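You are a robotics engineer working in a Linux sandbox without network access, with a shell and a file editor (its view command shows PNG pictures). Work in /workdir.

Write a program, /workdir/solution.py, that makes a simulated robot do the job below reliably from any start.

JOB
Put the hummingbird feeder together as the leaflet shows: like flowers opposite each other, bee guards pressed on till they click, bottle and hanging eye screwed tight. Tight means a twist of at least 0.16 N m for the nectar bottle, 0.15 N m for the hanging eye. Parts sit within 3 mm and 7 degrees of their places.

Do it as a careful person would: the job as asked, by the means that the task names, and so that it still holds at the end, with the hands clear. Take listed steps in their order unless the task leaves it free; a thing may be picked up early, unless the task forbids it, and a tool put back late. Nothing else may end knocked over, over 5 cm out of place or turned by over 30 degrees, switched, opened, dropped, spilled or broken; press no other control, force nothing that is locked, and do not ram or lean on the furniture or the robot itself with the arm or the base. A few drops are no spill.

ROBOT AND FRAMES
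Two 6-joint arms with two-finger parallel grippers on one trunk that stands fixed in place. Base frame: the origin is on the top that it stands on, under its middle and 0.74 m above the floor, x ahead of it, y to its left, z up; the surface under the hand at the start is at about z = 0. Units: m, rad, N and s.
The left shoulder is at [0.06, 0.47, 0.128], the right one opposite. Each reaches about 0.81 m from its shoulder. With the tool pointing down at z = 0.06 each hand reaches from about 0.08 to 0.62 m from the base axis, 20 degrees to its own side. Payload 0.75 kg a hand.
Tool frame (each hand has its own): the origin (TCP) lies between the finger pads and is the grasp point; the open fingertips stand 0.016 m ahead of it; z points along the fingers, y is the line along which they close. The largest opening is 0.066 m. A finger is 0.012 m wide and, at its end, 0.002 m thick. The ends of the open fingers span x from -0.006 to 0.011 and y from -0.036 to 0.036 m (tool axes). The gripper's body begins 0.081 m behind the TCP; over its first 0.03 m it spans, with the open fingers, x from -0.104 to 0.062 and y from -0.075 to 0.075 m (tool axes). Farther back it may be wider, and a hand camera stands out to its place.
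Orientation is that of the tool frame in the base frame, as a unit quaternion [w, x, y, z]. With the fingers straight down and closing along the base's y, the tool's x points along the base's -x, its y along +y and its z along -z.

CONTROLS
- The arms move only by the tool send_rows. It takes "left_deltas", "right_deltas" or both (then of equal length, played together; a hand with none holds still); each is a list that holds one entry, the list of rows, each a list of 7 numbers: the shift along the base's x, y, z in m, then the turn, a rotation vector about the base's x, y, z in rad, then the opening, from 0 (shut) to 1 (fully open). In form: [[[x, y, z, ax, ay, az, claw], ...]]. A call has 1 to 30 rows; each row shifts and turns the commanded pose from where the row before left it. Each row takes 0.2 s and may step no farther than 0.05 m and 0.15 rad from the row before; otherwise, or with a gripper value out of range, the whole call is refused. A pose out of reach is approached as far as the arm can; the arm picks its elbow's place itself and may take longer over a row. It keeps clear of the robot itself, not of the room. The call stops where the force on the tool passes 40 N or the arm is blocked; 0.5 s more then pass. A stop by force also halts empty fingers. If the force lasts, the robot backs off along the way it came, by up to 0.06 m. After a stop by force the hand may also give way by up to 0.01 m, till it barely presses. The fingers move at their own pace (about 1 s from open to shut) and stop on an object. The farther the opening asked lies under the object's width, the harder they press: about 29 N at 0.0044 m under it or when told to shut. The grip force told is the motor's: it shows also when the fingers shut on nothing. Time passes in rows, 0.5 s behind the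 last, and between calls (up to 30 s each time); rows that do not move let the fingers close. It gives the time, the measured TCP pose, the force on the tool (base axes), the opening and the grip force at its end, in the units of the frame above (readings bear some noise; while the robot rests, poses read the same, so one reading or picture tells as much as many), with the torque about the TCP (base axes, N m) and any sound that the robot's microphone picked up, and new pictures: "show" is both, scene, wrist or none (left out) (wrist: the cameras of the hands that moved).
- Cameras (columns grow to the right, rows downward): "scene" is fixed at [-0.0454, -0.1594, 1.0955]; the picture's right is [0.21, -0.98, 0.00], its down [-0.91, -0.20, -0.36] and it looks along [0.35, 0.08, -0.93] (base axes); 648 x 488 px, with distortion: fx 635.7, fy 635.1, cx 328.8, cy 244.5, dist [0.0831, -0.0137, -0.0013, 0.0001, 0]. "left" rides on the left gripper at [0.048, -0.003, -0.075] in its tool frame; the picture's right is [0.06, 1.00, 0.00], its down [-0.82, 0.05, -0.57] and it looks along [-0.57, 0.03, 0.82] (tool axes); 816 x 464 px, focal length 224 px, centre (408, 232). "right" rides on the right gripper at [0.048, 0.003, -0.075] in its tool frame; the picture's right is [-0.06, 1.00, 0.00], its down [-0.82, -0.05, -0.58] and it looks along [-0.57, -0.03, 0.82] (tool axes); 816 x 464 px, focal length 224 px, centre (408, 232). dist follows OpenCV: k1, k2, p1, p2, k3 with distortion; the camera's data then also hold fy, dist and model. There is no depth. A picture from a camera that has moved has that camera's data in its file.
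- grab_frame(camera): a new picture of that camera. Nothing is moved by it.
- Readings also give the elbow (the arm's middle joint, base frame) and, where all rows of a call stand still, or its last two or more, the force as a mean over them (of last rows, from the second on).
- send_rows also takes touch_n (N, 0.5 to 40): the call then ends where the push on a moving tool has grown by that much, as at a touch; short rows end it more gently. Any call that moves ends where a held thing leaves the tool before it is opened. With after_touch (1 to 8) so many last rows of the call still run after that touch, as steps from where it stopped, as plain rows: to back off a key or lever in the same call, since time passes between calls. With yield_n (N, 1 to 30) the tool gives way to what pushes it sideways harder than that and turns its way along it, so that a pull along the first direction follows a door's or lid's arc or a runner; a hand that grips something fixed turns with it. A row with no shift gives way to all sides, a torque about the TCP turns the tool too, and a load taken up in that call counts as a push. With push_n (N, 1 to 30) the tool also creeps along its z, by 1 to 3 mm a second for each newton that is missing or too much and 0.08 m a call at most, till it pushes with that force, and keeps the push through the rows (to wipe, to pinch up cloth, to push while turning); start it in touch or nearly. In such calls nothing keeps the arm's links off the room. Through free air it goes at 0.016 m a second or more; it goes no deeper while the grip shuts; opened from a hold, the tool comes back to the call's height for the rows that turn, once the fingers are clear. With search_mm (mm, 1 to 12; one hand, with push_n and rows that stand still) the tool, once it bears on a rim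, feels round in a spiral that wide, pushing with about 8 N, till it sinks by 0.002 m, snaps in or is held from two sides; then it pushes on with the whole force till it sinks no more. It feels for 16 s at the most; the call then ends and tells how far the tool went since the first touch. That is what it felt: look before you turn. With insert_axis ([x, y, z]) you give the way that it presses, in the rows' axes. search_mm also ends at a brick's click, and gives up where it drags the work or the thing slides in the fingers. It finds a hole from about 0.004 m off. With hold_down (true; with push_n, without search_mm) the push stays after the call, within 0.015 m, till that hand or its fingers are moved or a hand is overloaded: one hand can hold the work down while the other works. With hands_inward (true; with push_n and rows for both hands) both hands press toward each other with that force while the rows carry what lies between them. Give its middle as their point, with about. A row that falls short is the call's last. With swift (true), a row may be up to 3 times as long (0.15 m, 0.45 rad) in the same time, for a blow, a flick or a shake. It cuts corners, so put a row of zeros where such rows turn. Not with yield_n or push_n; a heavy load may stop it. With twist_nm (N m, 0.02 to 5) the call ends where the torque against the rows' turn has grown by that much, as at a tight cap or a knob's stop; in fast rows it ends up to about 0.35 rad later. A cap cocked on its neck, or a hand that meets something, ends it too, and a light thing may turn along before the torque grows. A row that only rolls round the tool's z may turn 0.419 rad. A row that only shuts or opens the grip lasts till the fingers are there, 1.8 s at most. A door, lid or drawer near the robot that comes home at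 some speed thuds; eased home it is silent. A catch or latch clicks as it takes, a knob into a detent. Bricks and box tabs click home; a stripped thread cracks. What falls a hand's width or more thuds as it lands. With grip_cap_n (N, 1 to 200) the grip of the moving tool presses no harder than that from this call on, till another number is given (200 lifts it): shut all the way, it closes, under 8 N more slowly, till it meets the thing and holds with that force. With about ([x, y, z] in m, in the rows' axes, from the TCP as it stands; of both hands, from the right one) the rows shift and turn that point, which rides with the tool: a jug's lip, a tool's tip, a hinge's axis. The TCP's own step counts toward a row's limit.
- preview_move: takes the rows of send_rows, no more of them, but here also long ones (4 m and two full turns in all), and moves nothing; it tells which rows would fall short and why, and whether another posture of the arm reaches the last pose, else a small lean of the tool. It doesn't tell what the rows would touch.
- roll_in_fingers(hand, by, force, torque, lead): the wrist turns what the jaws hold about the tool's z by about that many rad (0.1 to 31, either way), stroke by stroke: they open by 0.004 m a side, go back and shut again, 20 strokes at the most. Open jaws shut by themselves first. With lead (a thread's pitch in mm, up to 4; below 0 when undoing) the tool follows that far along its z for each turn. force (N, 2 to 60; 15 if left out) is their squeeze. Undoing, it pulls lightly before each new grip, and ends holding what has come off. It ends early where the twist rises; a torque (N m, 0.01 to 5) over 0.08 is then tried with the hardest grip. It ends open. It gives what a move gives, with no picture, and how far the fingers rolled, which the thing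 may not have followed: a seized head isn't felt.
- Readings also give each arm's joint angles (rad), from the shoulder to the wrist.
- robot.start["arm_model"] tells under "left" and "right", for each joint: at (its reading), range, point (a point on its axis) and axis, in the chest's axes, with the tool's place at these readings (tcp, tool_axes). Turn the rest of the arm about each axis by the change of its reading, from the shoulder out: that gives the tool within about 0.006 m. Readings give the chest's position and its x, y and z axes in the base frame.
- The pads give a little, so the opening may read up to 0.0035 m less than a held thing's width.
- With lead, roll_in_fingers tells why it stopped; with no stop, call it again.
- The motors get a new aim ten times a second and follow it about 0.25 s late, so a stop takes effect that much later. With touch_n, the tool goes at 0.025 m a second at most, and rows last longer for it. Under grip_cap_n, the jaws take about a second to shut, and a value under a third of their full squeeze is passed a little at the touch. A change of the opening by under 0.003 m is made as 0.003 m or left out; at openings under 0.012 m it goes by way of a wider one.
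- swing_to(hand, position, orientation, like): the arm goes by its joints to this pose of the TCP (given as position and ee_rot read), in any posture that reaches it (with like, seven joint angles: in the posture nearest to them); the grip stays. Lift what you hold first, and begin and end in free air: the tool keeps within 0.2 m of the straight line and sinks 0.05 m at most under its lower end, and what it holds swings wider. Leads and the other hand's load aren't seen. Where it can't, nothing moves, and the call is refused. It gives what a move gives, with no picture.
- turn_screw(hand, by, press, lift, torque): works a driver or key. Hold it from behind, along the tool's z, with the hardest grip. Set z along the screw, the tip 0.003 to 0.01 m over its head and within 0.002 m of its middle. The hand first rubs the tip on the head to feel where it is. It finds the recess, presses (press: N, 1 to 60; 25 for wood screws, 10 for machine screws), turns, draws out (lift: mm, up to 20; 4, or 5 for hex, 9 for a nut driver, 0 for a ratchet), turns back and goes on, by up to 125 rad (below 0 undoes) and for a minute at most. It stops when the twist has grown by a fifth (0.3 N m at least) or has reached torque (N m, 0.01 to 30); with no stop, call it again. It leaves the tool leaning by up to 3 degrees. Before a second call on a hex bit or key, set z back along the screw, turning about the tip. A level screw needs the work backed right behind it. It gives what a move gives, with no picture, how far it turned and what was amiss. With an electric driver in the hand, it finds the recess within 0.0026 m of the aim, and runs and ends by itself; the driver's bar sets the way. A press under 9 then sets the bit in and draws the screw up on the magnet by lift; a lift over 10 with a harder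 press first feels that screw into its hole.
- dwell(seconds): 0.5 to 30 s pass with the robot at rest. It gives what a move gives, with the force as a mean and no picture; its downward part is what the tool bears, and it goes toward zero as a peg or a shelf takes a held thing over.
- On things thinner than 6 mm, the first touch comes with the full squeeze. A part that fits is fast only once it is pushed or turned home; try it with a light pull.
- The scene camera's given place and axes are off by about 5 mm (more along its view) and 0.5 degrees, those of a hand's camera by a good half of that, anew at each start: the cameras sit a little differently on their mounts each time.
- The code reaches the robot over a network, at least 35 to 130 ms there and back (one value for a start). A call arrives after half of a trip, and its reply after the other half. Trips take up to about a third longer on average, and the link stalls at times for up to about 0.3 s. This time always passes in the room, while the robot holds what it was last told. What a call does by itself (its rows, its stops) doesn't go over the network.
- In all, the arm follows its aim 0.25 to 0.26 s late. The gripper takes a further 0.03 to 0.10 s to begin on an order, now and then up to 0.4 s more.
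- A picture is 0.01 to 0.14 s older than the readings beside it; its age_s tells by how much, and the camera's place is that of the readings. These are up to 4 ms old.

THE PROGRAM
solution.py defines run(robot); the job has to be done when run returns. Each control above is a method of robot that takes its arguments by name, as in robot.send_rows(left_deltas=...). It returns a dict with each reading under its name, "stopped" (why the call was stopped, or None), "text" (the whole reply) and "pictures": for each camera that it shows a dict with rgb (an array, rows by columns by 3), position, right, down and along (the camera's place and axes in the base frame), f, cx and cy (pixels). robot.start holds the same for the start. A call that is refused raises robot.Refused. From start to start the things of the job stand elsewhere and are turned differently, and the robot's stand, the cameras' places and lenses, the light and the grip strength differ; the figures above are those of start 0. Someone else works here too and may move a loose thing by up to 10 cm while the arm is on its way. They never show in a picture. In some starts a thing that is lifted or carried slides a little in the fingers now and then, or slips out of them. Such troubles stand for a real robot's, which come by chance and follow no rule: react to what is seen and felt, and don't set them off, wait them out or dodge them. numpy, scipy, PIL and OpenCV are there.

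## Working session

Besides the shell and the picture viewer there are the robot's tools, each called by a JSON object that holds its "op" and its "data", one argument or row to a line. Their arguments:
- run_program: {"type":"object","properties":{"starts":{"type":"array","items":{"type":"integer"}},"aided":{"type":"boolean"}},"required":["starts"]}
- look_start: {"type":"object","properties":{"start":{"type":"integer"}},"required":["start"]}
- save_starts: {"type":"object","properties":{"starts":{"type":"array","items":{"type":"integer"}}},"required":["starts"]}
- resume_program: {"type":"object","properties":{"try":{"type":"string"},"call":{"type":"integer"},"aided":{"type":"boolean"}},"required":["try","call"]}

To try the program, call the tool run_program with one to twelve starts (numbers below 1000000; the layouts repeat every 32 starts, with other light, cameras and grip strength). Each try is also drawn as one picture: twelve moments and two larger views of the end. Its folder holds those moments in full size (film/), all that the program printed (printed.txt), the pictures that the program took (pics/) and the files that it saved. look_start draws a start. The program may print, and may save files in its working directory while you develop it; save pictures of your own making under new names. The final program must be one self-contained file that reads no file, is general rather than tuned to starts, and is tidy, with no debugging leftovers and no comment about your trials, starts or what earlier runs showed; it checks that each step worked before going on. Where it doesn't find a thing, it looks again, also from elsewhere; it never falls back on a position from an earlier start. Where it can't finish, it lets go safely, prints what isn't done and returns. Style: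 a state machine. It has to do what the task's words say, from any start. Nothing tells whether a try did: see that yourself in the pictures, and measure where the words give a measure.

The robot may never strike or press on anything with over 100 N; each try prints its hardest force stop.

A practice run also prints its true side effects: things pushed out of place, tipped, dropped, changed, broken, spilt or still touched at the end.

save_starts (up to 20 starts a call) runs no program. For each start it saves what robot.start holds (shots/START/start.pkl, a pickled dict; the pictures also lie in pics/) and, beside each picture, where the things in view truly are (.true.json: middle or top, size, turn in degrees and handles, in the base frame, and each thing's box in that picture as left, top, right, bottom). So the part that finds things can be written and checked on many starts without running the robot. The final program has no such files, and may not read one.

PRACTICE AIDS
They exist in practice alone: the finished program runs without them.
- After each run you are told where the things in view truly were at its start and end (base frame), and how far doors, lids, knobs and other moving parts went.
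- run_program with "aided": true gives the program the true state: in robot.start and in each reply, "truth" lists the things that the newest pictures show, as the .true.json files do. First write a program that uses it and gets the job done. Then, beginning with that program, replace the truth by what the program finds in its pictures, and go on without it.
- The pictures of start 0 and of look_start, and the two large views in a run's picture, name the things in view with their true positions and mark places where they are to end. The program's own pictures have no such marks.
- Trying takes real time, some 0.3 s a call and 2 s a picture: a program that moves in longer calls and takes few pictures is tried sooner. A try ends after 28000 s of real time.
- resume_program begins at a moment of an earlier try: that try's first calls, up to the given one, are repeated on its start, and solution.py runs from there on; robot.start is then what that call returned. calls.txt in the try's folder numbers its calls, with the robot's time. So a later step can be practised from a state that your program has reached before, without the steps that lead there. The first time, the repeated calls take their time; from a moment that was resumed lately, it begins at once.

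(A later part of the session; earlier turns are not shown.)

```bash
cd /workdir; cat src/32_kinds.py src/35_room.py src/40_arm.py
```

```text
TIP = np.array([0.0034, 0.0, 0.0152])


def every(count, first=0.0):
    return first + np.arange(count) * 2 * math.pi / count


class Grip:
    """Where the pads take a part (mm): its width there, the heights on it, and how far behind the fingertips."""

    def __init__(self, width, force, heights, depth, spins=None, aside=0.0, on_axis=False):
        self.width, self.force, self.spins = width * MM, force, spins
        self.spots = [np.array([0.0, y, z]) * MM for z in heights for y in sorted({aside, -aside})]
        self.pad = TIP * [not on_axis, 0, 1] - UP * depth * MM
        self.opening = min(self.width + 0.018, FULL_OPENING)

    def grasps(self, pose, lean):
        """Poses of the hand in the part's axes that close level."""
        spins = every(24, heading(pose[2, :2])) if self.spins is None else self.spins
        return [frame(about_z(spin) @ spot, hand_axes(spin, lean)) @ frame(-self.pad)
                for spot in self.spots for spin in spins if abs(pose[2, :3] @ about_z(spin)[:, 1]) < 0.2]


class Kind:
    """A sort of part: its looks and grips, upright and lying, and the room it takes (discs of height and radius, mm).

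    It may be let go at a tilt of up to slack and still stand; from its head it is turned to the tilt halfway.
    """

    def __init__(self, name, count, shape, discs, grip, lying_grip=None, lying_shape=None, studs=(), slack=0.0, halfway=1.53):
        self.name, self.count, self.shape, self.grip, self.slack, self.halfway = name, count, shape, grip, slack, halfway
        self.lying_shape, self.lying_grip = lying_shape or shape, lying_grip or grip
        self.discs = np.array([[0, 0, z * MM, r * MM] for z, r in discs] + list(studs))
        self.radius, self.middle = self.discs[:, 3].max(), UP * self.discs[:, 2].max() / 2
        self.hull = np.vstack([circle(r, z, (x, y), 8 if r < 0.05 else 16) for x, y, z, r in self.discs])
        self.skin = np.vstack(self.lying_shape.solids + [circle(r, z, (x, y)) for x, y, z, r in self.discs if r > 0.02 or z == 0])

    def shape_at(self, pose):
        return self.shape if pose[2, 2] > 0.9 else self.lying_shape

    def cylinders(self, pose):
        lean = norm(pose[:2, 2])
        return [(x, y, radius, z + radius * lean)
                for (x, y, z), radius in zip(carry(pose, self.discs[:, :3]), self.discs[:, 3])]

    def resting(self, place, axes):
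        """The pose with these axes that touches the table, with the part's middle over place."""
        return frame([*(place[:2] - axes[:2] @ self.middle), -(self.skin @ axes[2]).min()], axes)


FEEDER_BASE = Kind("base", 1, BASE, [(0, 70), (11, 76), (34, 72), (47, 23.5)], Grip(47, 40, [43], 6),
                   studs=[[*spout[:2], SPOUT_TOP, 0.004] for spout in SPOUTS])
PERCH_RING = Kind("perch ring", 1, RING, [(0, 78), (3, 100), (12, 78)], Grip(3.9, 40, [9], 3.5, every(8, math.pi / 8), 76.2))
PINK_FLOWER, WHITE_FLOWER = (Kind(f"{colour} flower", 2, FLOWERS[colour], [(0, 10.5), (12, 18)],
                                  Grip(35, 25, [8.6], 5.6, every(10, math.pi / 2)), halfway=1.25)
                             for colour in ("pink", "white"))
BEE_GUARD = Kind("bee guard", 4, GUARD, [(0, 7.85), (11, 7.85), (14.5, 4.2)], Grip(15.7, 40, [7], 5), slack=0.28)
NECTAR_BOTTLE = Kind("bottle", 1, CAP, [(0, 18), (17, 23), (48, 29), (70, 29), (91, 29), (112, 29), (122, 23), (141, 3.5)],
                     Grip(58, 40, [100], 14, on_axis=True), Grip(58, 40, [80, 100, 60], 9), WHOLE_BOTTLE)
ANT_MOAT = Kind("ant moat", 1, MOAT, [(0, 23.4), (17.2, 27.7)], Grip(55.4, 15, [16], 10))
HANGING_EYE = Kind("hanging eye", 1, EYE, [(0, 11.4), (11.5, 11.4), (30.7, 17.5), (48, 5)],
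                   Grip(7, 40, [42], 18, every(2), on_axis=True), Grip(35, 25, [30.7], 2.5, every(2, math.pi / 2)), slack=0.28)
LOOSE_KINDS = (PERCH_RING, NECTAR_BOTTLE, ANT_MOAT, PINK_FLOWER, WHITE_FLOWER, BEE_GUARD, HANGING_EYE)
ON_SPOUTS = (PINK_FLOWER, WHITE_FLOWER, BEE_GUARD)
FEEDER_GRIP = Grip(58, 40, [134], 14, on_axis=True)


class Part:
    """One part; seat is its pose in the base's axes once it is on, and it is fast once that is checked."""

    def __init__(self, kind, pose):
        self.kind, self.pose, self.seat, self.fast, self.riders = kind, pose, None, False, []

    @property
    def upright(self):
        return self.pose[2, 2] > 0.9

    @property
    def shape(self):
        return self.kind.shape_at(self.pose)

    @property
    def grip(self):
        if any(rider.kind is NECTAR_BOTTLE for rider in self.riders):
            return FEEDER_GRIP
        return self.kind.grip if self.upright else self.kind.lying_grip

    @property
    def place(self):
        return carry(self.pose, self.kind.middle)[:2]

    @property
    def whole(self):
        return [self] + self.riders

    @property
    def hull(self):
        return np.vstack([self.kind.hull] + [carry(rider.seat, rider.kind.hull) for rider in self.riders])


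# ---------------------------------------------------------------- clearance

BODY = np.array([[x, y, z] for z in (-0.081, -0.13) for x, y in
                 [(0.062, -0.03), (0.062, 0), (0.062, 0.03), (-0.104, -0.025), (-0.104, 0.025), (-0.07, -0.03), (-0.07, 0.03)]
                 + [(x, y) for x in (-0.035, 0.0, 0.035) for y in (-0.075, -0.04, 0.04, 0.075)]]
                + [[0.062, y, -0.066] for y in (-0.02, 0.02)] + [[0.0, 0.0, -0.07]])
FINGER = np.array([[x, y, z] for xs, ys, z in [((-2, 8), (2,), 15), ((-7, 11), (8,), 0), ((-12, 14), (15,), -14),
                                              ((-17, 17), (3, 22), -28), ((-22, 25), (5, 22, 40), -40),
                                              ((-30, 25), (5, 42), -62)] for x in xs for y in ys])
FIXTURES = [(0.0, 0.0, 0.05, 0.06), (-0.02, 0.0, 0.04, 1.0), (0.03, 0.47, 0.12, 0.05), (0.03, -0.47, 0.12, 0.05),
            (0.06, 0.47, 0.075, 0.2), (0.06, -0.47, 0.075, 0.2)]


def beyond(*sides):
    """The distance from a convex body, given the distances beyond its sides."""
    return np.sqrt(sum(np.maximum(side, 0) ** 2 for side in sides)) + np.minimum(np.max(sides, axis=0), 0)


class Room:
    """What the arms keep clear of: the table, the leaflet and upright cylinders (x, y, radius, top)."""

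    def __init__(self):
        self.things = {}
        self.put_leaflet(on_table(0.45, 0.0), 0.32)

    def put_leaflet(self, foot, half_width=0.22):
        self.panel, self.half_width = foot @ frame(axes=about_y(LEAFLET_LEAN)), half_width

    def from_leaflet(self, points):
        behind, aside, up = ((points - self.panel[:3, 3]) @ self.panel[:3, :3]).T
        return beyond(-behind, np.abs(aside) - self.half_width, up - 0.3)

    def cylinders(self, without):
        return np.array(FIXTURES + [c for name, thing in self.things.items() if name not in without for c in thing]).T

    def gap(self, points, without=()):
        """The least distance of the points from anything but the named things."""
        x, y, radius, top = self.cylinders(without)
        apart = beyond(np.hypot(points[:, :1] - x, points[:, 1:2] - y) - radius, points[:, 2:] - top)
        least = min(apart.min(), self.from_leaflet(points).min())
        return float(least if "table" in without else min(least, points[:, 2].min()))

    def margin(self, places, without=()):
        """How far places on the table are from anything but the named things."""
        x, y, radius, _ = self.cylinders(without)
        apart = np.hypot(places[:, :1] - x, places[:, 1:2] - y) - radius
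        return np.minimum(apart.min(axis=1), self.from_leaflet(np.c_[places, np.zeros(len(places))]))


# -------------------------------------------------------------------- arms

UPPER_ARM, UPPER_BEND = math.hypot(0.05955, 0.3), math.atan2(0.05955, 0.3)
FOREARM, WRIST_TO_TCP = 0.3, 0.1997
STIFFNESS = np.array([43.0, 265.0, 227.0, 10.0, 37.0, 10.4])
WRIST = np.vstack([circle(0.04, z, count=6) for z in (-0.17, -0.23)])
UNDER_FOREARM = np.array([[0.035, y, -z] for y in (-0.035, 0.035) for z in np.arange(0.05, 0.26, 0.04)])
SHOULDER = np.eye(6)[1]


class Trouble(Exception):
    """A step did not come out as it should."""


class Surprise(Exception):
    """A part has been seen to lie otherwise than a move was planned for."""


class Arm:
    """One arm: kinematics, the commanded joints, and moves that allow for the joints' friction."""

    def __init__(self, link, room, side):
        self.link, self.room, self.side = link, room, side
        self.load = np.zeros((0, 3))
        model = link.reply["arm_model"][side]
        self.sense = math.copysign(1.0, model["axis"][0][2])
        self.shoulder = np.array(model["point"][1]) + link.reply["chest position"]
        self.limits = np.delete(np.array(model["range"]), 2, axis=0) + [0.11, -0.11]
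        self.home = frame([0.25, math.copysign(0.42, self.shoulder[1]), 0.25], hand_axes(0.0))
        self.zero, self.calibrated = np.zeros(6), False
        picture = link.reply["pictures"][side]
        axes = Rotation.from_matrix(np.array([picture["right"], picture["down"], picture["along"]]).T).as_matrix()
        self.seat = inverse(self.read_pose) @ frame(picture["position"], axes)
        self.aim, self.adrift = self.joints, True
        self.opening = FULL_OPENING
        self.lead = np.array([[-3, -29, -16, -4, -14, -4], [3, 11, 2, 4, -2, 4]]) / 1000

    def reading(self, name):
        return np.array(self.link.reply[f"{self.side}_{name}"])

    @property
    def read_pose(self):
        w, x, y, z = self.reading("ee_rot")
        return frame(self.reading("position"), Rotation.from_quat([x, y, z, w]).as_matrix())

    @property
    def joints(self):
        rough = np.delete(self.reading("joint angles"), 2)
        fine = self.backward(self.read_pose, rough)
        return fine if fine is not None and np.abs(fine - rough).max() < 0.02 else rough

    @property
    def pose(self):
        return self.pose_at(self.joints)

    @property
    def width(self):
        return float(self.reading("gripper_width"))

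    def distance(self, place):
        return norm(place[:2] - self.shoulder[:2])

    def pose_at(self, q):
        return self.forward(q + self.zero)

    def joints_for(self, pose):
        q = self.backward(pose)
        return None if q is None else q - self.zero

    def forward(self, q):
        upper, fore = q[1] + UPPER_BEND, q[1] + q[2]
        waist = about_z(self.sense * q[0])
        wrist = self.shoulder + waist @ [UPPER_ARM * math.sin(upper) + FOREARM * math.sin(fore), 0,
                                         UPPER_ARM * math.cos(upper) + FOREARM * math.cos(fore)]
        axes = waist @ about_y(fore) @ about_z(self.sense * q[3]) @ about_y(q[4]) @ about_z(self.sense * q[5])
        return frame(wrist + WRIST_TO_TCP * axes[:, 2], axes)

    def backward(self, pose, near=None):
        """The joints for a pose, limits aside; the wrist is bent the way that it is in near."""
        wrist = pose[:3, 3] - WRIST_TO_TCP * pose[:3, 2] - self.shoulder
        span = norm(wrist)
        if not 0.05 < span < UPPER_ARM + FOREARM - 0.001:
            return None
        waist, slope = heading(wrist), math.atan2(norm(wrist[:2]), wrist[2])
        upper = slope - math.acos((UPPER_ARM ** 2 + span ** 2 - FOREARM ** 2) / (2 * UPPER_ARM * span))
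        fore = slope + math.acos((FOREARM ** 2 + span ** 2 - UPPER_ARM ** 2) / (2 * FOREARM * span))
        rest = (about_z(waist) @ about_y(fore)).T @ pose[:3, :3]
        way = -1 if near is not None and near[4] < 0 else 1
        return np.array([self.sense * waist, upper - UPPER_BEND, fore - upper + UPPER_BEND,
                         self.sense * math.atan2(way * rest[1, 2], way * rest[0, 2]),
                         way * math.acos(min(1.0, max(-1.0, rest[2, 2]))),
                         self.sense * math.atan2(way * rest[2, 1], -way * rest[2, 0])])

    def ease(self, pose):
        """How far (rad) a pose is from the joints' ends and from a straight elbow or wrist."""
        q = self.joints_for(pose)
        return -1.0 if q is None else self.ease_of(q)

    def ease_of(self, q):
        return min((q - self.limits[:, 0]).min(), (self.limits[:, 1] - q).min(),
                   q[2] - 0.4, q[4] - 0.2, 2.85 - q[2])

    def solve(self, pose):
        q = self.joints_for(pose)
        if q is None or (q < self.limits[:, 0]).any() or (q > self.limits[:, 1]).any():
            raise Trouble(f"the {self.side} arm cannot reach {pose[:3, 3].round(3)}")
        return q

    def row(self, start, end):
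        a, b = self.forward(start), self.forward(end)
        return [*map(float, b[:3, 3] - a[:3, 3]), *map(float, turn_of(b[:3, :3] @ a[:3, :3].T)),
                self.opening / FULL_OPENING]

    def send(self, aims, free=True, **options):
        """Plays the commanded joints in order; gives why it stopped, or None."""
        for first in range(0, len(aims), 30):
            part, before = aims[first:first + 30], self.joints
            rows = [self.row(a, b) for a, b in zip([self.aim] + part, part)]
            reply = self.link.call("send_rows", **{f"{self.side}_deltas": [rows]}, **options)
            stopped = reply["stopped"] or ("out of reach" if "out of reach" in reply["text"] else None)
            if stopped or "push_n" in options:
                self.aim, self.adrift = self.joints, True
                return stopped
            self.aim = part[-1]
        if free and len(part) > 1:
            last = part[-1] - part[-2]
            for j in np.flatnonzero((np.abs(last) > 0.0015) & (np.abs(self.joints - before) > 0.008) | (np.abs(last) > 0.02)):
                self.learn_lead(j, last[j], 0.6)
        return None

    def learn_lead(self, joint, way, gain):
        """Notes how far the command runs ahead of a joint that has just moved this way."""
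        miss = np.clip(self.aim[joint] - self.joints[joint] - self.lead[int(way > 0), joint], -0.02, 0.02)
        self.lead[int(way > 0), joint] += gain * miss
        self.lead[int(way <= 0), joint] += 0.4 * gain * miss

    def led(self, goal, way):
        return goal + np.where(way > 0, self.lead[1], self.lead[0])

    def anchor(self):
        """After a stop the commanded pose is only roughly known; a swing to where the hand is makes it known again."""
        if self.adrift:
            aim, self.adrift = self.joints + self.lead.mean(axis=0), False
            pose = self.forward(aim)
            x, y, z, w = Rotation.from_matrix(pose[:3, :3]).as_quat().tolist()
            with contextlib.suppress(Trouble):
                self.link.call("swing_to", hand=self.side, position=pose[:3, 3].tolist(), orientation=[w, x, y, z],
                               like=np.insert(aim, 2, 0.0).tolist())
                self.aim = aim

    def steps(self, start, end, step):
        for count in range(1, 200):
            path = [start + (end - start) * k / count for k in range(count + 1)]
            rows = [self.row(a, b) for a, b in zip(path, path[1:])]
            if (np.abs(end - start).max() / count < 0.14
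                    and all(norm(r[:3]) <= step and norm(r[3:6]) <= 0.14 for r in rows)):
                return path[1:]

    def body(self, pose):
        """Points on the hand without its fingers, on the wrist and under the forearm."""
        q = self.backward(pose)
        forearm = frame(pose[:3, 3] - WRIST_TO_TCP * pose[:3, 2], None if q is None else about_z(self.sense * q[0]) @ about_y(q[1] + q[2]))
        return np.vstack([carry(pose, np.vstack([BODY, WRIST])), carry(forearm, UNDER_FOREARM)])

    def outline(self, pose):
        """Points on the arm, its fingers and its load."""
        return np.vstack([self.body(pose), carry(pose, np.vstack(mirrored(FINGER, self.opening) + [self.load]))])

    def detours(self, start, goal):
        """Lists of joint waypoints between two postures, the more direct ones first."""
        def lifted(q, height, homeward):
            pose = self.pose_at(q)
            result = self.joints_for(shifted(pose, UP * height + homeward * unit((self.home - pose)[:3, 3] * [1, 1, 0])))
            return q - [0, 2 * height, 0, 0, 0, 0] if result is None or self.ease_of(result) < 0 else result

        yield []
        for detour in [(0.03, 0), (0.06, 0), (0.1, 0), (0.04, 0.06), (0.15, 0), (0.08, 0.12), (0.22, 0), (0.16, 0.16)]:
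            first, last = lifted(start, *detour), lifted(goal, *detour)
            yield from ([first], [last], [first, last])
        chance = np.random.default_rng(0)
        for _ in range(150):
            first, last = (lifted(end, chance.uniform(0.02, 0.12), 0.0) for end in (start, goal))
            via = first + chance.uniform() * (last - first) + chance.normal(0, [0.25, 0.3, 0.3, 0, 0.2, 0.5]) - [0, 0.25, 0, 0, 0, 0]
            if self.ease_of(via) > 0:
                yield [first, via, last]

    def route(self, goal):
        """Joint waypoints to the goal that keep clear of things, as direct as may be."""
        def gap(q):
            return self.room.gap(self.outline(self.pose_at(q)))

        start = self.joints
        ends, best = (gap(start), gap(goal)), (-1.0, [goal])
        for vias in self.detours(start, goal):
            path = [start] + vias + [goal]
            samples = np.vstack([np.linspace(a, b, 3 + int(np.abs(b - a).max() / 0.06)) for a, b in zip(path, path[1:])])
            slack = min(gap(q) - min(0.03, *(end - 0.002 + 0.05 * norm(q - at) for end, at in zip(ends, (start, goal))))
                        for q in samples)
            if slack >= 0:
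                return path[1:]
            best = max(best, (slack, path[1:]), key=lambda option: option[0])
        if best[0] < -0.02:
            raise Trouble(f"the {self.side} arm has no free way")
        return best[1]

    def through(self, waypoints, step=0.04):
        aims = [self.aim]
        for q in waypoints:
            aims += self.steps(aims[-1], q, step)
        return aims[1:]

    def must(self, aims, **options):
        stopped = self.send(aims, **options)
        if stopped:
            raise Trouble(f"the {self.side} arm was stopped: {stopped}")

    def travel(self, pose):
        """Goes through free air to the pose."""
        self.anchor()
        *vias, goal = self.route(self.solve(pose))
        self.must(self.through(vias + [self.led(goal, goal - (vias[-1] if vias else self.joints))]))

    def line(self, pose, step):
        """The commanded joints for a straight way from here to the pose."""
        start, now = self.pose, self.joints
        shift, twist = pose[:3, 3] - start[:3, 3], turn_of(pose[:3, :3] @ start[:3, :3].T)
        count = 1 + int(max(norm(shift) / step, norm(twist) / 0.1))
        path = [now] + [self.solve(frame(start[:3, 3] + shift * k / count, turn(twist * k / count) @ start[:3, :3]))
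                        for k in range(1, count + 1)]
        moving, slack = np.ptp(path, axis=0) > 0.002, now + self.lead.mean(axis=0)
        aims = [self.led(now, path[1] - now)] + [self.led(b, b - a) for a, b in zip(path, path[1:])]
        return self.through([np.where(moving, aim, slack) for aim in aims])

    def glide(self, pose, step=0.006):
        self.must(self.line(pose, step))

    def drops(self, q):
        """How far the tool sinks for each joint's turn (m per rad)."""
        return np.array([(self.forward(q) - self.forward(q + 1e-6 * step))[2, 3] / 1e-6 for step in np.eye(6)])

    def descend(self, pose, step, slack=0.001, give=0.007):
        """Goes straight down to the pose; where the tool is held up, the command ends about give beyond it."""
        self.must(self.line(pose, step), free=False)
        for extra in np.arange(0.0, give, 0.002):
            if not slack < self.pose[2, 3] - pose[2, 3] < give - extra:
                break
            nudge = SHOULDER * 0.001 / self.drops(self.joints)[1]
            self.must([self.aim + nudge, self.aim + 2 * nudge], free=False)

    def settle(self, pose, within=0.0007, tries=6, back=UP * 0.012, point=(0, 0, 0)):
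        """Backs off and comes up to the pose again, each joint from the same side, till a point in the hand lands there."""
        goal = self.solve(pose)
        run = goal - self.solve(shifted(pose, back))
        way = np.where(run < -0.001, -1.0, 1.0)
        run = way * np.maximum(np.abs(run), 0.012)
        for attempt in range(tries):
            aims = [self.led(goal - run, -way)] * 2 + [self.led(goal - run * k / 5, way) for k in range(5, -1, -1)]
            self.must(self.through(aims), free=False)
            for j in range(6):
                self.learn_lead(j, way[j], 0.5 if attempt else 0.9)
            miss = carry(self.pose, point) - carry(pose, point)
            along = miss @ unit(back)
            if norm(miss - along * unit(back)) < within and abs(along) < 0.002:
                break

    def bearing(self, q, push):
        """The command that leaves the joints at q while the tool presses down with this force."""
        aim = q + self.lead.mean(axis=0) + push * self.drops(q) / STIFFNESS
        return aim + SHOULDER * (self.lead[1] - self.lead[0]) / 2 * (push > 0)

    def bear(self, q, push, **options):
        return self.send(self.through([self.bearing(q, push)]), free=False, **options)

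    def grip(self, opening, force=None):
        self.opening = min(max(opening, 0.0), FULL_OPENING)
        self.must([self.aim], **({"grip_cap_n": force} if force else {}))

    def shoot(self):
        picture = self.link.call("grab_frame", camera=self.side)["pictures"][self.side]
        return Shot(self, picture, self.joints, self.width)

    def look(self):
        return self.shoot().view()


class Shot(collections.namedtuple("Shot", "arm picture joints width")):
    """A picture with the readings that place it once the arm is calibrated."""

    def view(self):
        hand = self.arm.pose_at(self.joints)
        view = View(self.picture, hand @ self.arm.seat)
        return view.without(fingers(self.width) + finger_roots(self.width), hand, 3 if self.arm.calibrated else 14)


class Link:
    """Keeps the robot's newest readings, and counts the clicks that it hears."""

    def __init__(self, robot):
        self.robot, self.reply, self.clicks = robot, dict(robot.start), 0

    def call(self, name, **arguments):
        try:
            reply = getattr(self.robot, name)(**arguments)
        except self.robot.Refused as refusal:
            raise Trouble(f"{name} was refused: {refusal}") from refusal
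        self.reply.update(reply)
        self.clicks += any(line.startswith("heard") and ("snap" in line or "click" in line) for line in reply["text"].splitlines())
        return reply
```

```bash
cd /workdir; cat src/45_finding.py src/50_calibration.py
```

```text
# ------------------------------------------------------------------ finding

TABLE_X, TABLE_Y = (-0.07, 0.68), (-0.57, 0.57)
ON_TABLE = [0.01, 0.01, 0.001, 0.005, 0.005, 0.2]
HIGH_UP = [0.01, 0.01, 0.005, 0.005, 0.005, 0.2]
WIDE = (16, 10, 6, 4, 3, 2)
SPINS = every(240)


def table_grid(step, z):
    return np.stack(np.meshgrid(np.arange(*TABLE_X, step), np.arange(*TABLE_Y, step), [z], indexing="ij"), -1)[:, :, 0]


def spread(points, count):
    """So many of the points, as far apart as may be."""
    chosen, apart = [0], np.linalg.norm(points - points[0], axis=1)
    while len(chosen) < min(count, len(points)):
        chosen.append(int(np.argmax(apart)))
        apart = np.minimum(apart, np.linalg.norm(points - points[chosen[-1]], axis=1))
    return chosen


class Pattern:
    """Points that show a part's colour when it rests in one way, and points around it that do not."""

    def __init__(self, kind, axes, yaws, step, solids=None, lift=0.0):
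        self.pose = shifted(kind.resting(np.zeros(2), axes), UP * lift)
        self.kind, self.yaws, self.step, self.colour = kind, yaws, step * MM, kind.shape_at(self.pose).colour
        solids = [carry(self.pose, solid) for solid in solids or kind.shape_at(self.pose).solids]
        inside = np.vstack([solid.mean(axis=0) * (1 - share) + solid * share for solid in solids for share in (0.45, 0.8)])
        self.inside = inside[spread(inside, 40)]
        plan = np.zeros((300, 300), np.uint8)
        for solid in solids:
            cv2.fillConvexPoly(plan, cv2.convexHull(np.round(solid[:, 1::-1] / MM + 150).astype(np.int32)), 1)
        away = cv2.distanceTransform(1 - plan, cv2.DIST_L2, 5) - 4 - 0.25 * np.ptp(inside[:, 2]) / MM
        around = (np.argwhere((away > 0) & (away < 2)) - 150) * MM
        self.around = np.c_[around, np.full(len(around), inside[:, 2].mean())][spread(around, 32)]

    def proposals(self, view, count=5):
        """The poses at which the picture best matches the pattern."""
        like = likeness(self.colour, view.rgb)
        anchor = self.inside[np.argmin(np.linalg.norm(self.inside - self.inside.mean(axis=0), axis=1))]
        cells = table_grid(self.step, anchor[2]).reshape(-1, 3)
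        values, seen = view.read(like, cells)
        cells = cells[seen & (values > 0.4)]
        cells = cells[::1 + len(cells) * len(self.yaws) // 40000]
        if not len(cells):
            return []
        places = np.array([cells - about_z(yaw) @ anchor for yaw in self.yaws])
        scores = 0.0
        for sign, points in ((1, self.inside), (-1, self.around)):
            values, seen = view.read(like, places[:, :, None] + np.array([points @ about_z(yaw).T for yaw in self.yaws])[:, None])
            scores = scores + sign * np.sum(values * seen, axis=-1) / (seen.sum(axis=-1) + 1.0) - 9.0 * (seen.mean(axis=-1) < 0.4)
        poses = []
        while len(poses) < count and scores.max() > 0.35:
            k, cell = np.unravel_index(np.argmax(scores), scores.shape)
            poses.append(on_table(*places[k, cell, :2], self.yaws[k]) @ self.pose)
            scores[np.linalg.norm(places - places[k, cell], axis=-1) < 1.5 * self.kind.radius] = 0
        return poses


UPRIGHT, LYING, ON_SHOULDER, UPSIDE_DOWN = np.eye(3), about_y(math.pi / 2), about_y(2.33), np.diag([1.0, -1.0, -1.0])
HOLDER_FLOOR = 0.005
BASE_PATTERN = Pattern(FEEDER_BASE, UPRIGHT, [0.0], 5, BASE.solids[:2])
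PATTERNS = [Pattern(PERCH_RING, UPRIGHT, every(32), 4),
            Pattern(NECTAR_BOTTLE, LYING, every(24) / 2, 6, GLASS[1:]),
            Pattern(NECTAR_BOTTLE, UPRIGHT, [0.0], 3, CAP.solids[:1], HOLDER_FLOOR),
            Pattern(ANT_MOAT, UPRIGHT, [0.0], 3),
            Pattern(PINK_FLOWER, UPRIGHT, every(5) / 5, 2),
            Pattern(WHITE_FLOWER, UPRIGHT, every(5) / 5, 2),
            Pattern(BEE_GUARD, UPRIGHT, [0.0], 2),
            Pattern(HANGING_EYE, about_y(math.radians(104)) @ about_z(math.pi / 2), every(24), 2),
            Pattern(HANGING_EYE, UPRIGHT, every(12) / 2, 2)]


def around_axis(view, image, pose, points):
    """An image's mean at points of a part, for every turn of SPINS about its axis, and whether all were seen."""
    values, seen = view.read(image, carry(pose, np.array([points @ about_z(spin).T for spin in SPINS])))
    return np.sum(values * seen, axis=1) / np.maximum(seen.sum(axis=1), 1), seen.all(axis=1)


def spun_to_spouts(view, pose, riders):
    """The base's pose, turned as little as has the spouts' bores and the parts on them where the picture does."""
    light, scores = np.log(view.rgb.max(axis=-1) + 15), 0.15 * np.cos(SPINS)
    for spout in SPOUTS:
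        (bore, seen), (rim, whole) = (around_axis(view, light, pose, circle(r, SPOUT_TOP, spout, 8)) for r in (0.0006, 0.003))
        scores += np.clip(rim - bore, -0.1, 0.6) * seen * whole
    for rider in riders:
        like, (*_, z, radius) = likeness(rider.shape.colour, view.rgb), rider.kind.discs[1]
        inside, outside = (around_axis(view, like, pose, carry(rider.seat, circle(radius * size, z)))[0] for size in (0.8, 1.2))
        scores += 2 * (inside - outside)
    return pose @ frame(axes=about_z(SPINS[np.argmax(scores)]))


def spun_to_spokes(view, pose):
    spokes = np.vstack([circle(radius, 0.004, count=8) for radius in (0.084, 0.087, 0.09)])
    scores = around_axis(view, 1 - likeness("wood", view.rgb), pose, spokes)[0]
    return pose @ frame(axes=about_z(wrap(SPINS[np.argmax(scores)], math.pi / 4)))


def fit_holes(view, shape, guess, reach):
    """Shifts a small part across its axis till its holes lie on dark spots; a lone one must be ringed by its colour."""
    light, like = np.log(view.rgb.max(axis=-1) + 15), likeness(shape.colour, view.rgb)
    rims, steps = np.array(shape.holes), np.arange(-reach, reach, 0.0002)
    shifts, middles = np.stack(np.meshgrid(steps, steps, [0.0]), -1).reshape(-1, 1, 3), rims.mean(axis=1, keepdims=True)
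    lone, best = len(rims) == 1, (NEVER, None)
    for spin in [0.0] if lone else every(6) / len(rims):
        rings = [(middles + (rims - middles) * size).reshape(-1, 3) @ about_z(spin) for size in (0.55, 1.5)]
        inner, outer = (view.project(carry(guess, shifts + ring)) for ring in rings)
        darker = np.clip(view.sample(outer, light) - view.sample(inner, light), 0.0, 1.0) * ~view.marked(view.hidden, outer)
        tinted = (view.sample(outer, like) - view.sample(inner, like)) * lone
        scores = np.mean(np.sqrt(darker) * (0.5 + tinted), axis=1)
        k = np.argmax(scores)
        found = Fit(guess @ frame(shifts[k, 0]), np.mean((darker[k] > 0.12) & (tinted[k] > -0.05)), darker.shape[1])
        best = max(best, (scores[k], found), key=lambda option: option[0])
    return best[1]


def fit_resting(view, kind, guess):
    """Fits a part that rests on the table: its place and heading."""
    shape = kind.shape_at(guess)
    found = fit(view, shape, guess, HIGH_UP if shape is CAP else ON_TABLE, WIDE)
    if kind is PERCH_RING:
        found = fit(view, RING, spun_to_spokes(view, found.pose), ON_TABLE, (4, 3, 2))
    spin = turn_of(found.pose[:3, :3] @ guess[:3, :3].T)[2]
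    found.pose = frame([*found.pose[:2, 3], guess[2, 3]], about_z(spin) @ guess[:3, :3])
    return found


def fit_close(view, kind, guess):
    """Fits a part from close by, where it also shows whether a flower or a guard has fallen over."""
    def resting(axes):
        return fit_resting(view, kind, kind.resting(carry(guess, kind.middle), axes))

    def sieve_shows(found):
        return kind is BEE_GUARD and fit_holes(view, SIEVE, found.pose, 0.0015).good(0.6)

    first = fit_resting(view, kind, guess)
    if kind not in ON_SPOUTS or first.pose[2, 2] > 0.9 and sieve_shows(first):
        return first
    ways = [about_z(heading(first.pose[:3, 0])) @ way for way in (UPRIGHT, UPSIDE_DOWN)]
    ways += [about_z(yaw) @ way for way in (LYING, ON_SHOULDER) for yaw in every(12) if kind is BEE_GUARD]
    return max([first, *map(resting, ways)], key=lambda found: found.merit * (1 + 0.03 * (found is first) + sieve_shows(found)))


def sightings(view, kind):
    """Fits of this kind of part wherever a picture seems to show one."""
    guesses = [pose for pattern in PATTERNS if pattern.kind is kind for pose in pattern.proposals(view)]
    guesses += [kind.resting(carry(pose, kind.middle), about_z(math.pi) @ pose[:3, :3])
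                for pose in guesses if kind.shape_at(pose) is WHOLE_BOTTLE]
    return [found for found in (fit_resting(view, kind, guess) for guess in guesses) if found.good(0.4, 10)]


def support(views, part):
    """How far the pictures that should show a part bear it out, and the part as the best of them has it."""
    total, best = 0.0, (0.0, part.pose)
    for view in views:
        seen = view.read(view.hidden, carry(part.pose, part.kind.hull))[1].mean()
        if seen > 0.4:
            found = fit_resting(view, part.kind, part.pose)
            steep = unit(view.camera[:3, 3] - part.pose[:3, 3])[2]
            total += (found.agreement - 0.4) * seen * steep ** 2
            best = max(best, (found.agreement ** 2 * seen * steep, found.pose), key=lambda option: option[0])
    return total, Part(part.kind, best[1])


def find_parts(views, kind, count, room):
    """Up to so many parts of a kind that the pictures agree on."""
    candidates, parts = [], []
    for found in sorted((found for view in views for found in sightings(view, kind)), key=lambda found: -found.merit):
        part = Part(kind, found.pose)
        if room.margin(part.place[None])[0] > min(kind.radius / 2, 0.012) and not any(
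                norm(part.place - other.place) < 0.006 and part.pose[:3, 2] @ other.pose[:3, 2] > 0.9 for other in candidates):
            candidates.append(part)
    for score, part in sorted((support(views, part) for part in candidates[:8 * count + 12]), key=lambda option: -option[0]):
        if score > 0.1 and len(parts) < count and all(norm(part.place - other.place) > kind.radius + 0.01 for other in parts):
            parts.append(part)
    return parts


def mosaic(views, z, feature):
    """A feature of the pictures, seen from above at this height and averaged over them, and where any saw it."""
    grid = table_grid(2 * MM, z)
    readings = [view.read(feature(view.rgb), grid) for view in views]
    count = sum(seen.astype(float) for _, seen in readings)
    return grid, sum(values * seen for values, seen in readings) / np.maximum(count, 1), count > 0


def find_leaflet(views):
    """The middle of the leaflet's foot, with its x pointing behind it."""
    grid, white, seen = mosaic(views, 0.0, lambda rgb: likeness("white", rgb))
    evidence, best = (white - 0.4) * seen, (NEVER, None)
    cells = np.stack(np.mgrid[-50:51, -135:136], axis=-1) * 2 * MM
    for yaw in np.radians(np.arange(-12, 13, 2)):
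        behind, aside = np.moveaxis(cells @ about_z(yaw)[:2, :2], -1, 0)
        kernel = np.where((behind > 0) & (np.abs(aside) < 0.21), 1.0, -1.0) * (np.abs(behind) < 0.03) * (np.abs(aside) < 0.26)
        score = cv2.filter2D(evidence, -1, kernel, borderType=cv2.BORDER_CONSTANT)
        cell = np.unravel_index(np.argmax(score), score.shape)
        best = max(best, (score[cell], on_table(*grid[cell][:2], yaw)), key=lambda option: option[0])
    return best[1]


def find_holder(views):
    """The bottle holder shows as a light ring of the table's colour with shade inside and outside of it."""
    grid, light, seen = mosaic(views, 0.017, lambda rgb: np.log(rgb.max(axis=-1) + 15) * likeness("wood", rgb))

    def at(radius, angle):
        return np.roll(light, np.round(-radius / 2 * about_z(angle)[:2, 0]).astype(int), axis=(0, 1))

    ridge = [np.clip(at(23, angle) - np.maximum(at(16, angle), at(30, angle)), -0.15, 0.15) for angle in every(32)]
    score = np.mean(ridge, axis=0) * cv2.erode(seen.astype(np.uint8), np.ones((31, 31), np.uint8), borderValue=0)
    return grid[np.unravel_index(np.argmax(score), score.shape)][:2]


# -------------------------------------------------------------- calibration

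class Calibration:
    """Finds an arm's joint zeros and its camera's seat from pictures of the base and of the fingers."""

    DOUBT = np.array([0.04] * 6 + [0.003] * 3 + [0.006] * 3)

    def __init__(self, arm):
        self.arm, self.seat = arm, arm.seat
        self.sightings, self.pictures, self.tips = [], [], None
        self.errors = np.zeros(12)

    def stations(self, base, chance, count=8):
        """Poses of the hand that show the base, with the joints as different as may be."""
        arm, poses = self.arm, []
        for _ in range(4000):
            yaw = heading(base[:3, 3] - arm.shoulder) + chance.uniform(-2.8, 2.8)
            axes = turn([*chance.uniform(-0.65, 0.65, 2), 0.0]) @ hand_axes(yaw)
            aside = about_z(yaw)[:, 0] * chance.uniform(0.02, 0.05)
            pose = frame(base[:3, 3] + UP * 0.04 - axes[:, 2] * chance.uniform(0.09, 0.16) + aside, axes)
            if len(poses) < 80 and arm.ease(pose) > 0.15 and arm.room.gap(arm.outline(pose)) > 0.03:
                poses.append(pose)
        if len(poses) < count:
            raise Trouble(f"the {arm.side} arm cannot get near the base")
        joints = np.array([arm.joints_for(pose) for pose in poses]) * [1, 2, 2, 1.5, 1.5, 0.5]
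        return [poses[k] for k in sorted(spread(joints, count), key=lambda k: joints[k, 5])]

    def add(self, view, found):
        weight = np.linalg.cholesky(np.linalg.inv(found.spread + np.diag([0.0003 ** 2] * 3 + [0.003 ** 2] * 3))).T
        self.sightings.append((self.arm.joints, inverse(view.camera) @ found.pose, weight))
        self.pictures.append(view.rgb)
        self.last_view = view

    def measure_fingers(self):
        """The fingers stay put in all pictures while the table behind them changes."""
        view = copy.copy(self.last_view)
        view.rgb, view.camera = np.mean(self.pictures, axis=0), self.seat
        view.hidden = np.zeros_like(view.hidden)
        view = view.without(finger_roots(self.arm.width), np.eye(4), 8)
        found = fit(view, Shape("dark", fingers(self.arm.width)), np.eye(4), [0.003] * 3 + [1e-5] * 3, (14, 10, 6, 4, 2, 2))
        if found.good(0.5):
            self.tips = -found.pose[:3, 3], np.linalg.cholesky(np.linalg.inv(found.spread[:3, :3] + np.eye(3) * 0.0005 ** 2)).T

    def seat_with(self, errors):
        return frame(self.seat[:3, 3] + errors[6:9], turn(errors[9:12]) @ self.seat[:3, :3])

    def seen_at(self, errors, sighting):
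        return self.arm.forward(sighting[0] + errors[:6]) @ self.seat_with(errors) @ sighting[1]

    def attempt(self, groups):
        """The best errors if the base stood still during each group of sightings, their misfit, and its last place."""
        def misses(x):
            result = [x[:12] / self.DOUBT]
            if self.tips:
                result.append(self.tips[1] @ (x[6:9] + np.cross(x[9:12], [0, 0, 0.008] - self.seat[:3, 3]) - self.tips[0]))
            for group, place in zip(groups, x[12:].reshape(-1, 3)):
                for sighting in group:
                    off = inverse(on_table(*place)) @ self.seen_at(x, sighting)
                    result.append(sighting[2] @ np.r_[off[:3, 3], wrap_spin(off[:3, :3], 4)])
            return np.concatenate(result)

        firsts = [self.seen_at(self.errors, group[0]) for group in groups]
        start = np.concatenate([self.errors] + [[*pose[:2, 3], heading(pose[:3, 0])] for pose in firsts])
        best = least_squares(misses, start, x_scale=np.r_[self.DOUBT, [0.01] * 3 * len(groups)], loss="soft_l1", f_scale=3)
        return best.x[:12], 2 * best.cost / len(best.fun), on_table(*best.x[-3:])

    def solve(self):
        """Updates the arm; gives the misfit (about 1 if all agrees) and where the base stands."""
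        seen = self.sightings
        best = self.attempt([seen])
        if best[1] > 3 and len(seen) > 1:
            best = min([best] + [self.attempt([seen[:k], seen[k:]]) for k in range(1, len(seen))], key=lambda a: a[1])
        self.errors = best[0]
        self.arm.zero, self.arm.seat = self.errors[:6], self.seat_with(self.errors)
        return best[1:]


def reconcile(places):
    """Turns both arms' waist zeros so that they agree on the base, given where each has it; gives its pose."""
    def swung(arm, angle):
        return frame(arm.shoulder, about_z(angle)) @ frame(-arm.shoulder) @ places[arm]

    def misses(angles):
        off = inverse(swung(arms[0], angles[0])) @ swung(arms[1], angles[1])
        return np.r_[off[:2, 3] / 0.001, wrap_spin(off[:3, :3], 4)[2] / 0.01, angles / 0.04]

    arms = list(places)
    angles = least_squares(misses, np.zeros(2), x_scale=0.01).x
    for arm, angle in zip(arms, angles):
        arm.zero[0] += arm.sense * angle
    return swung(arms[1], angles[1])
```

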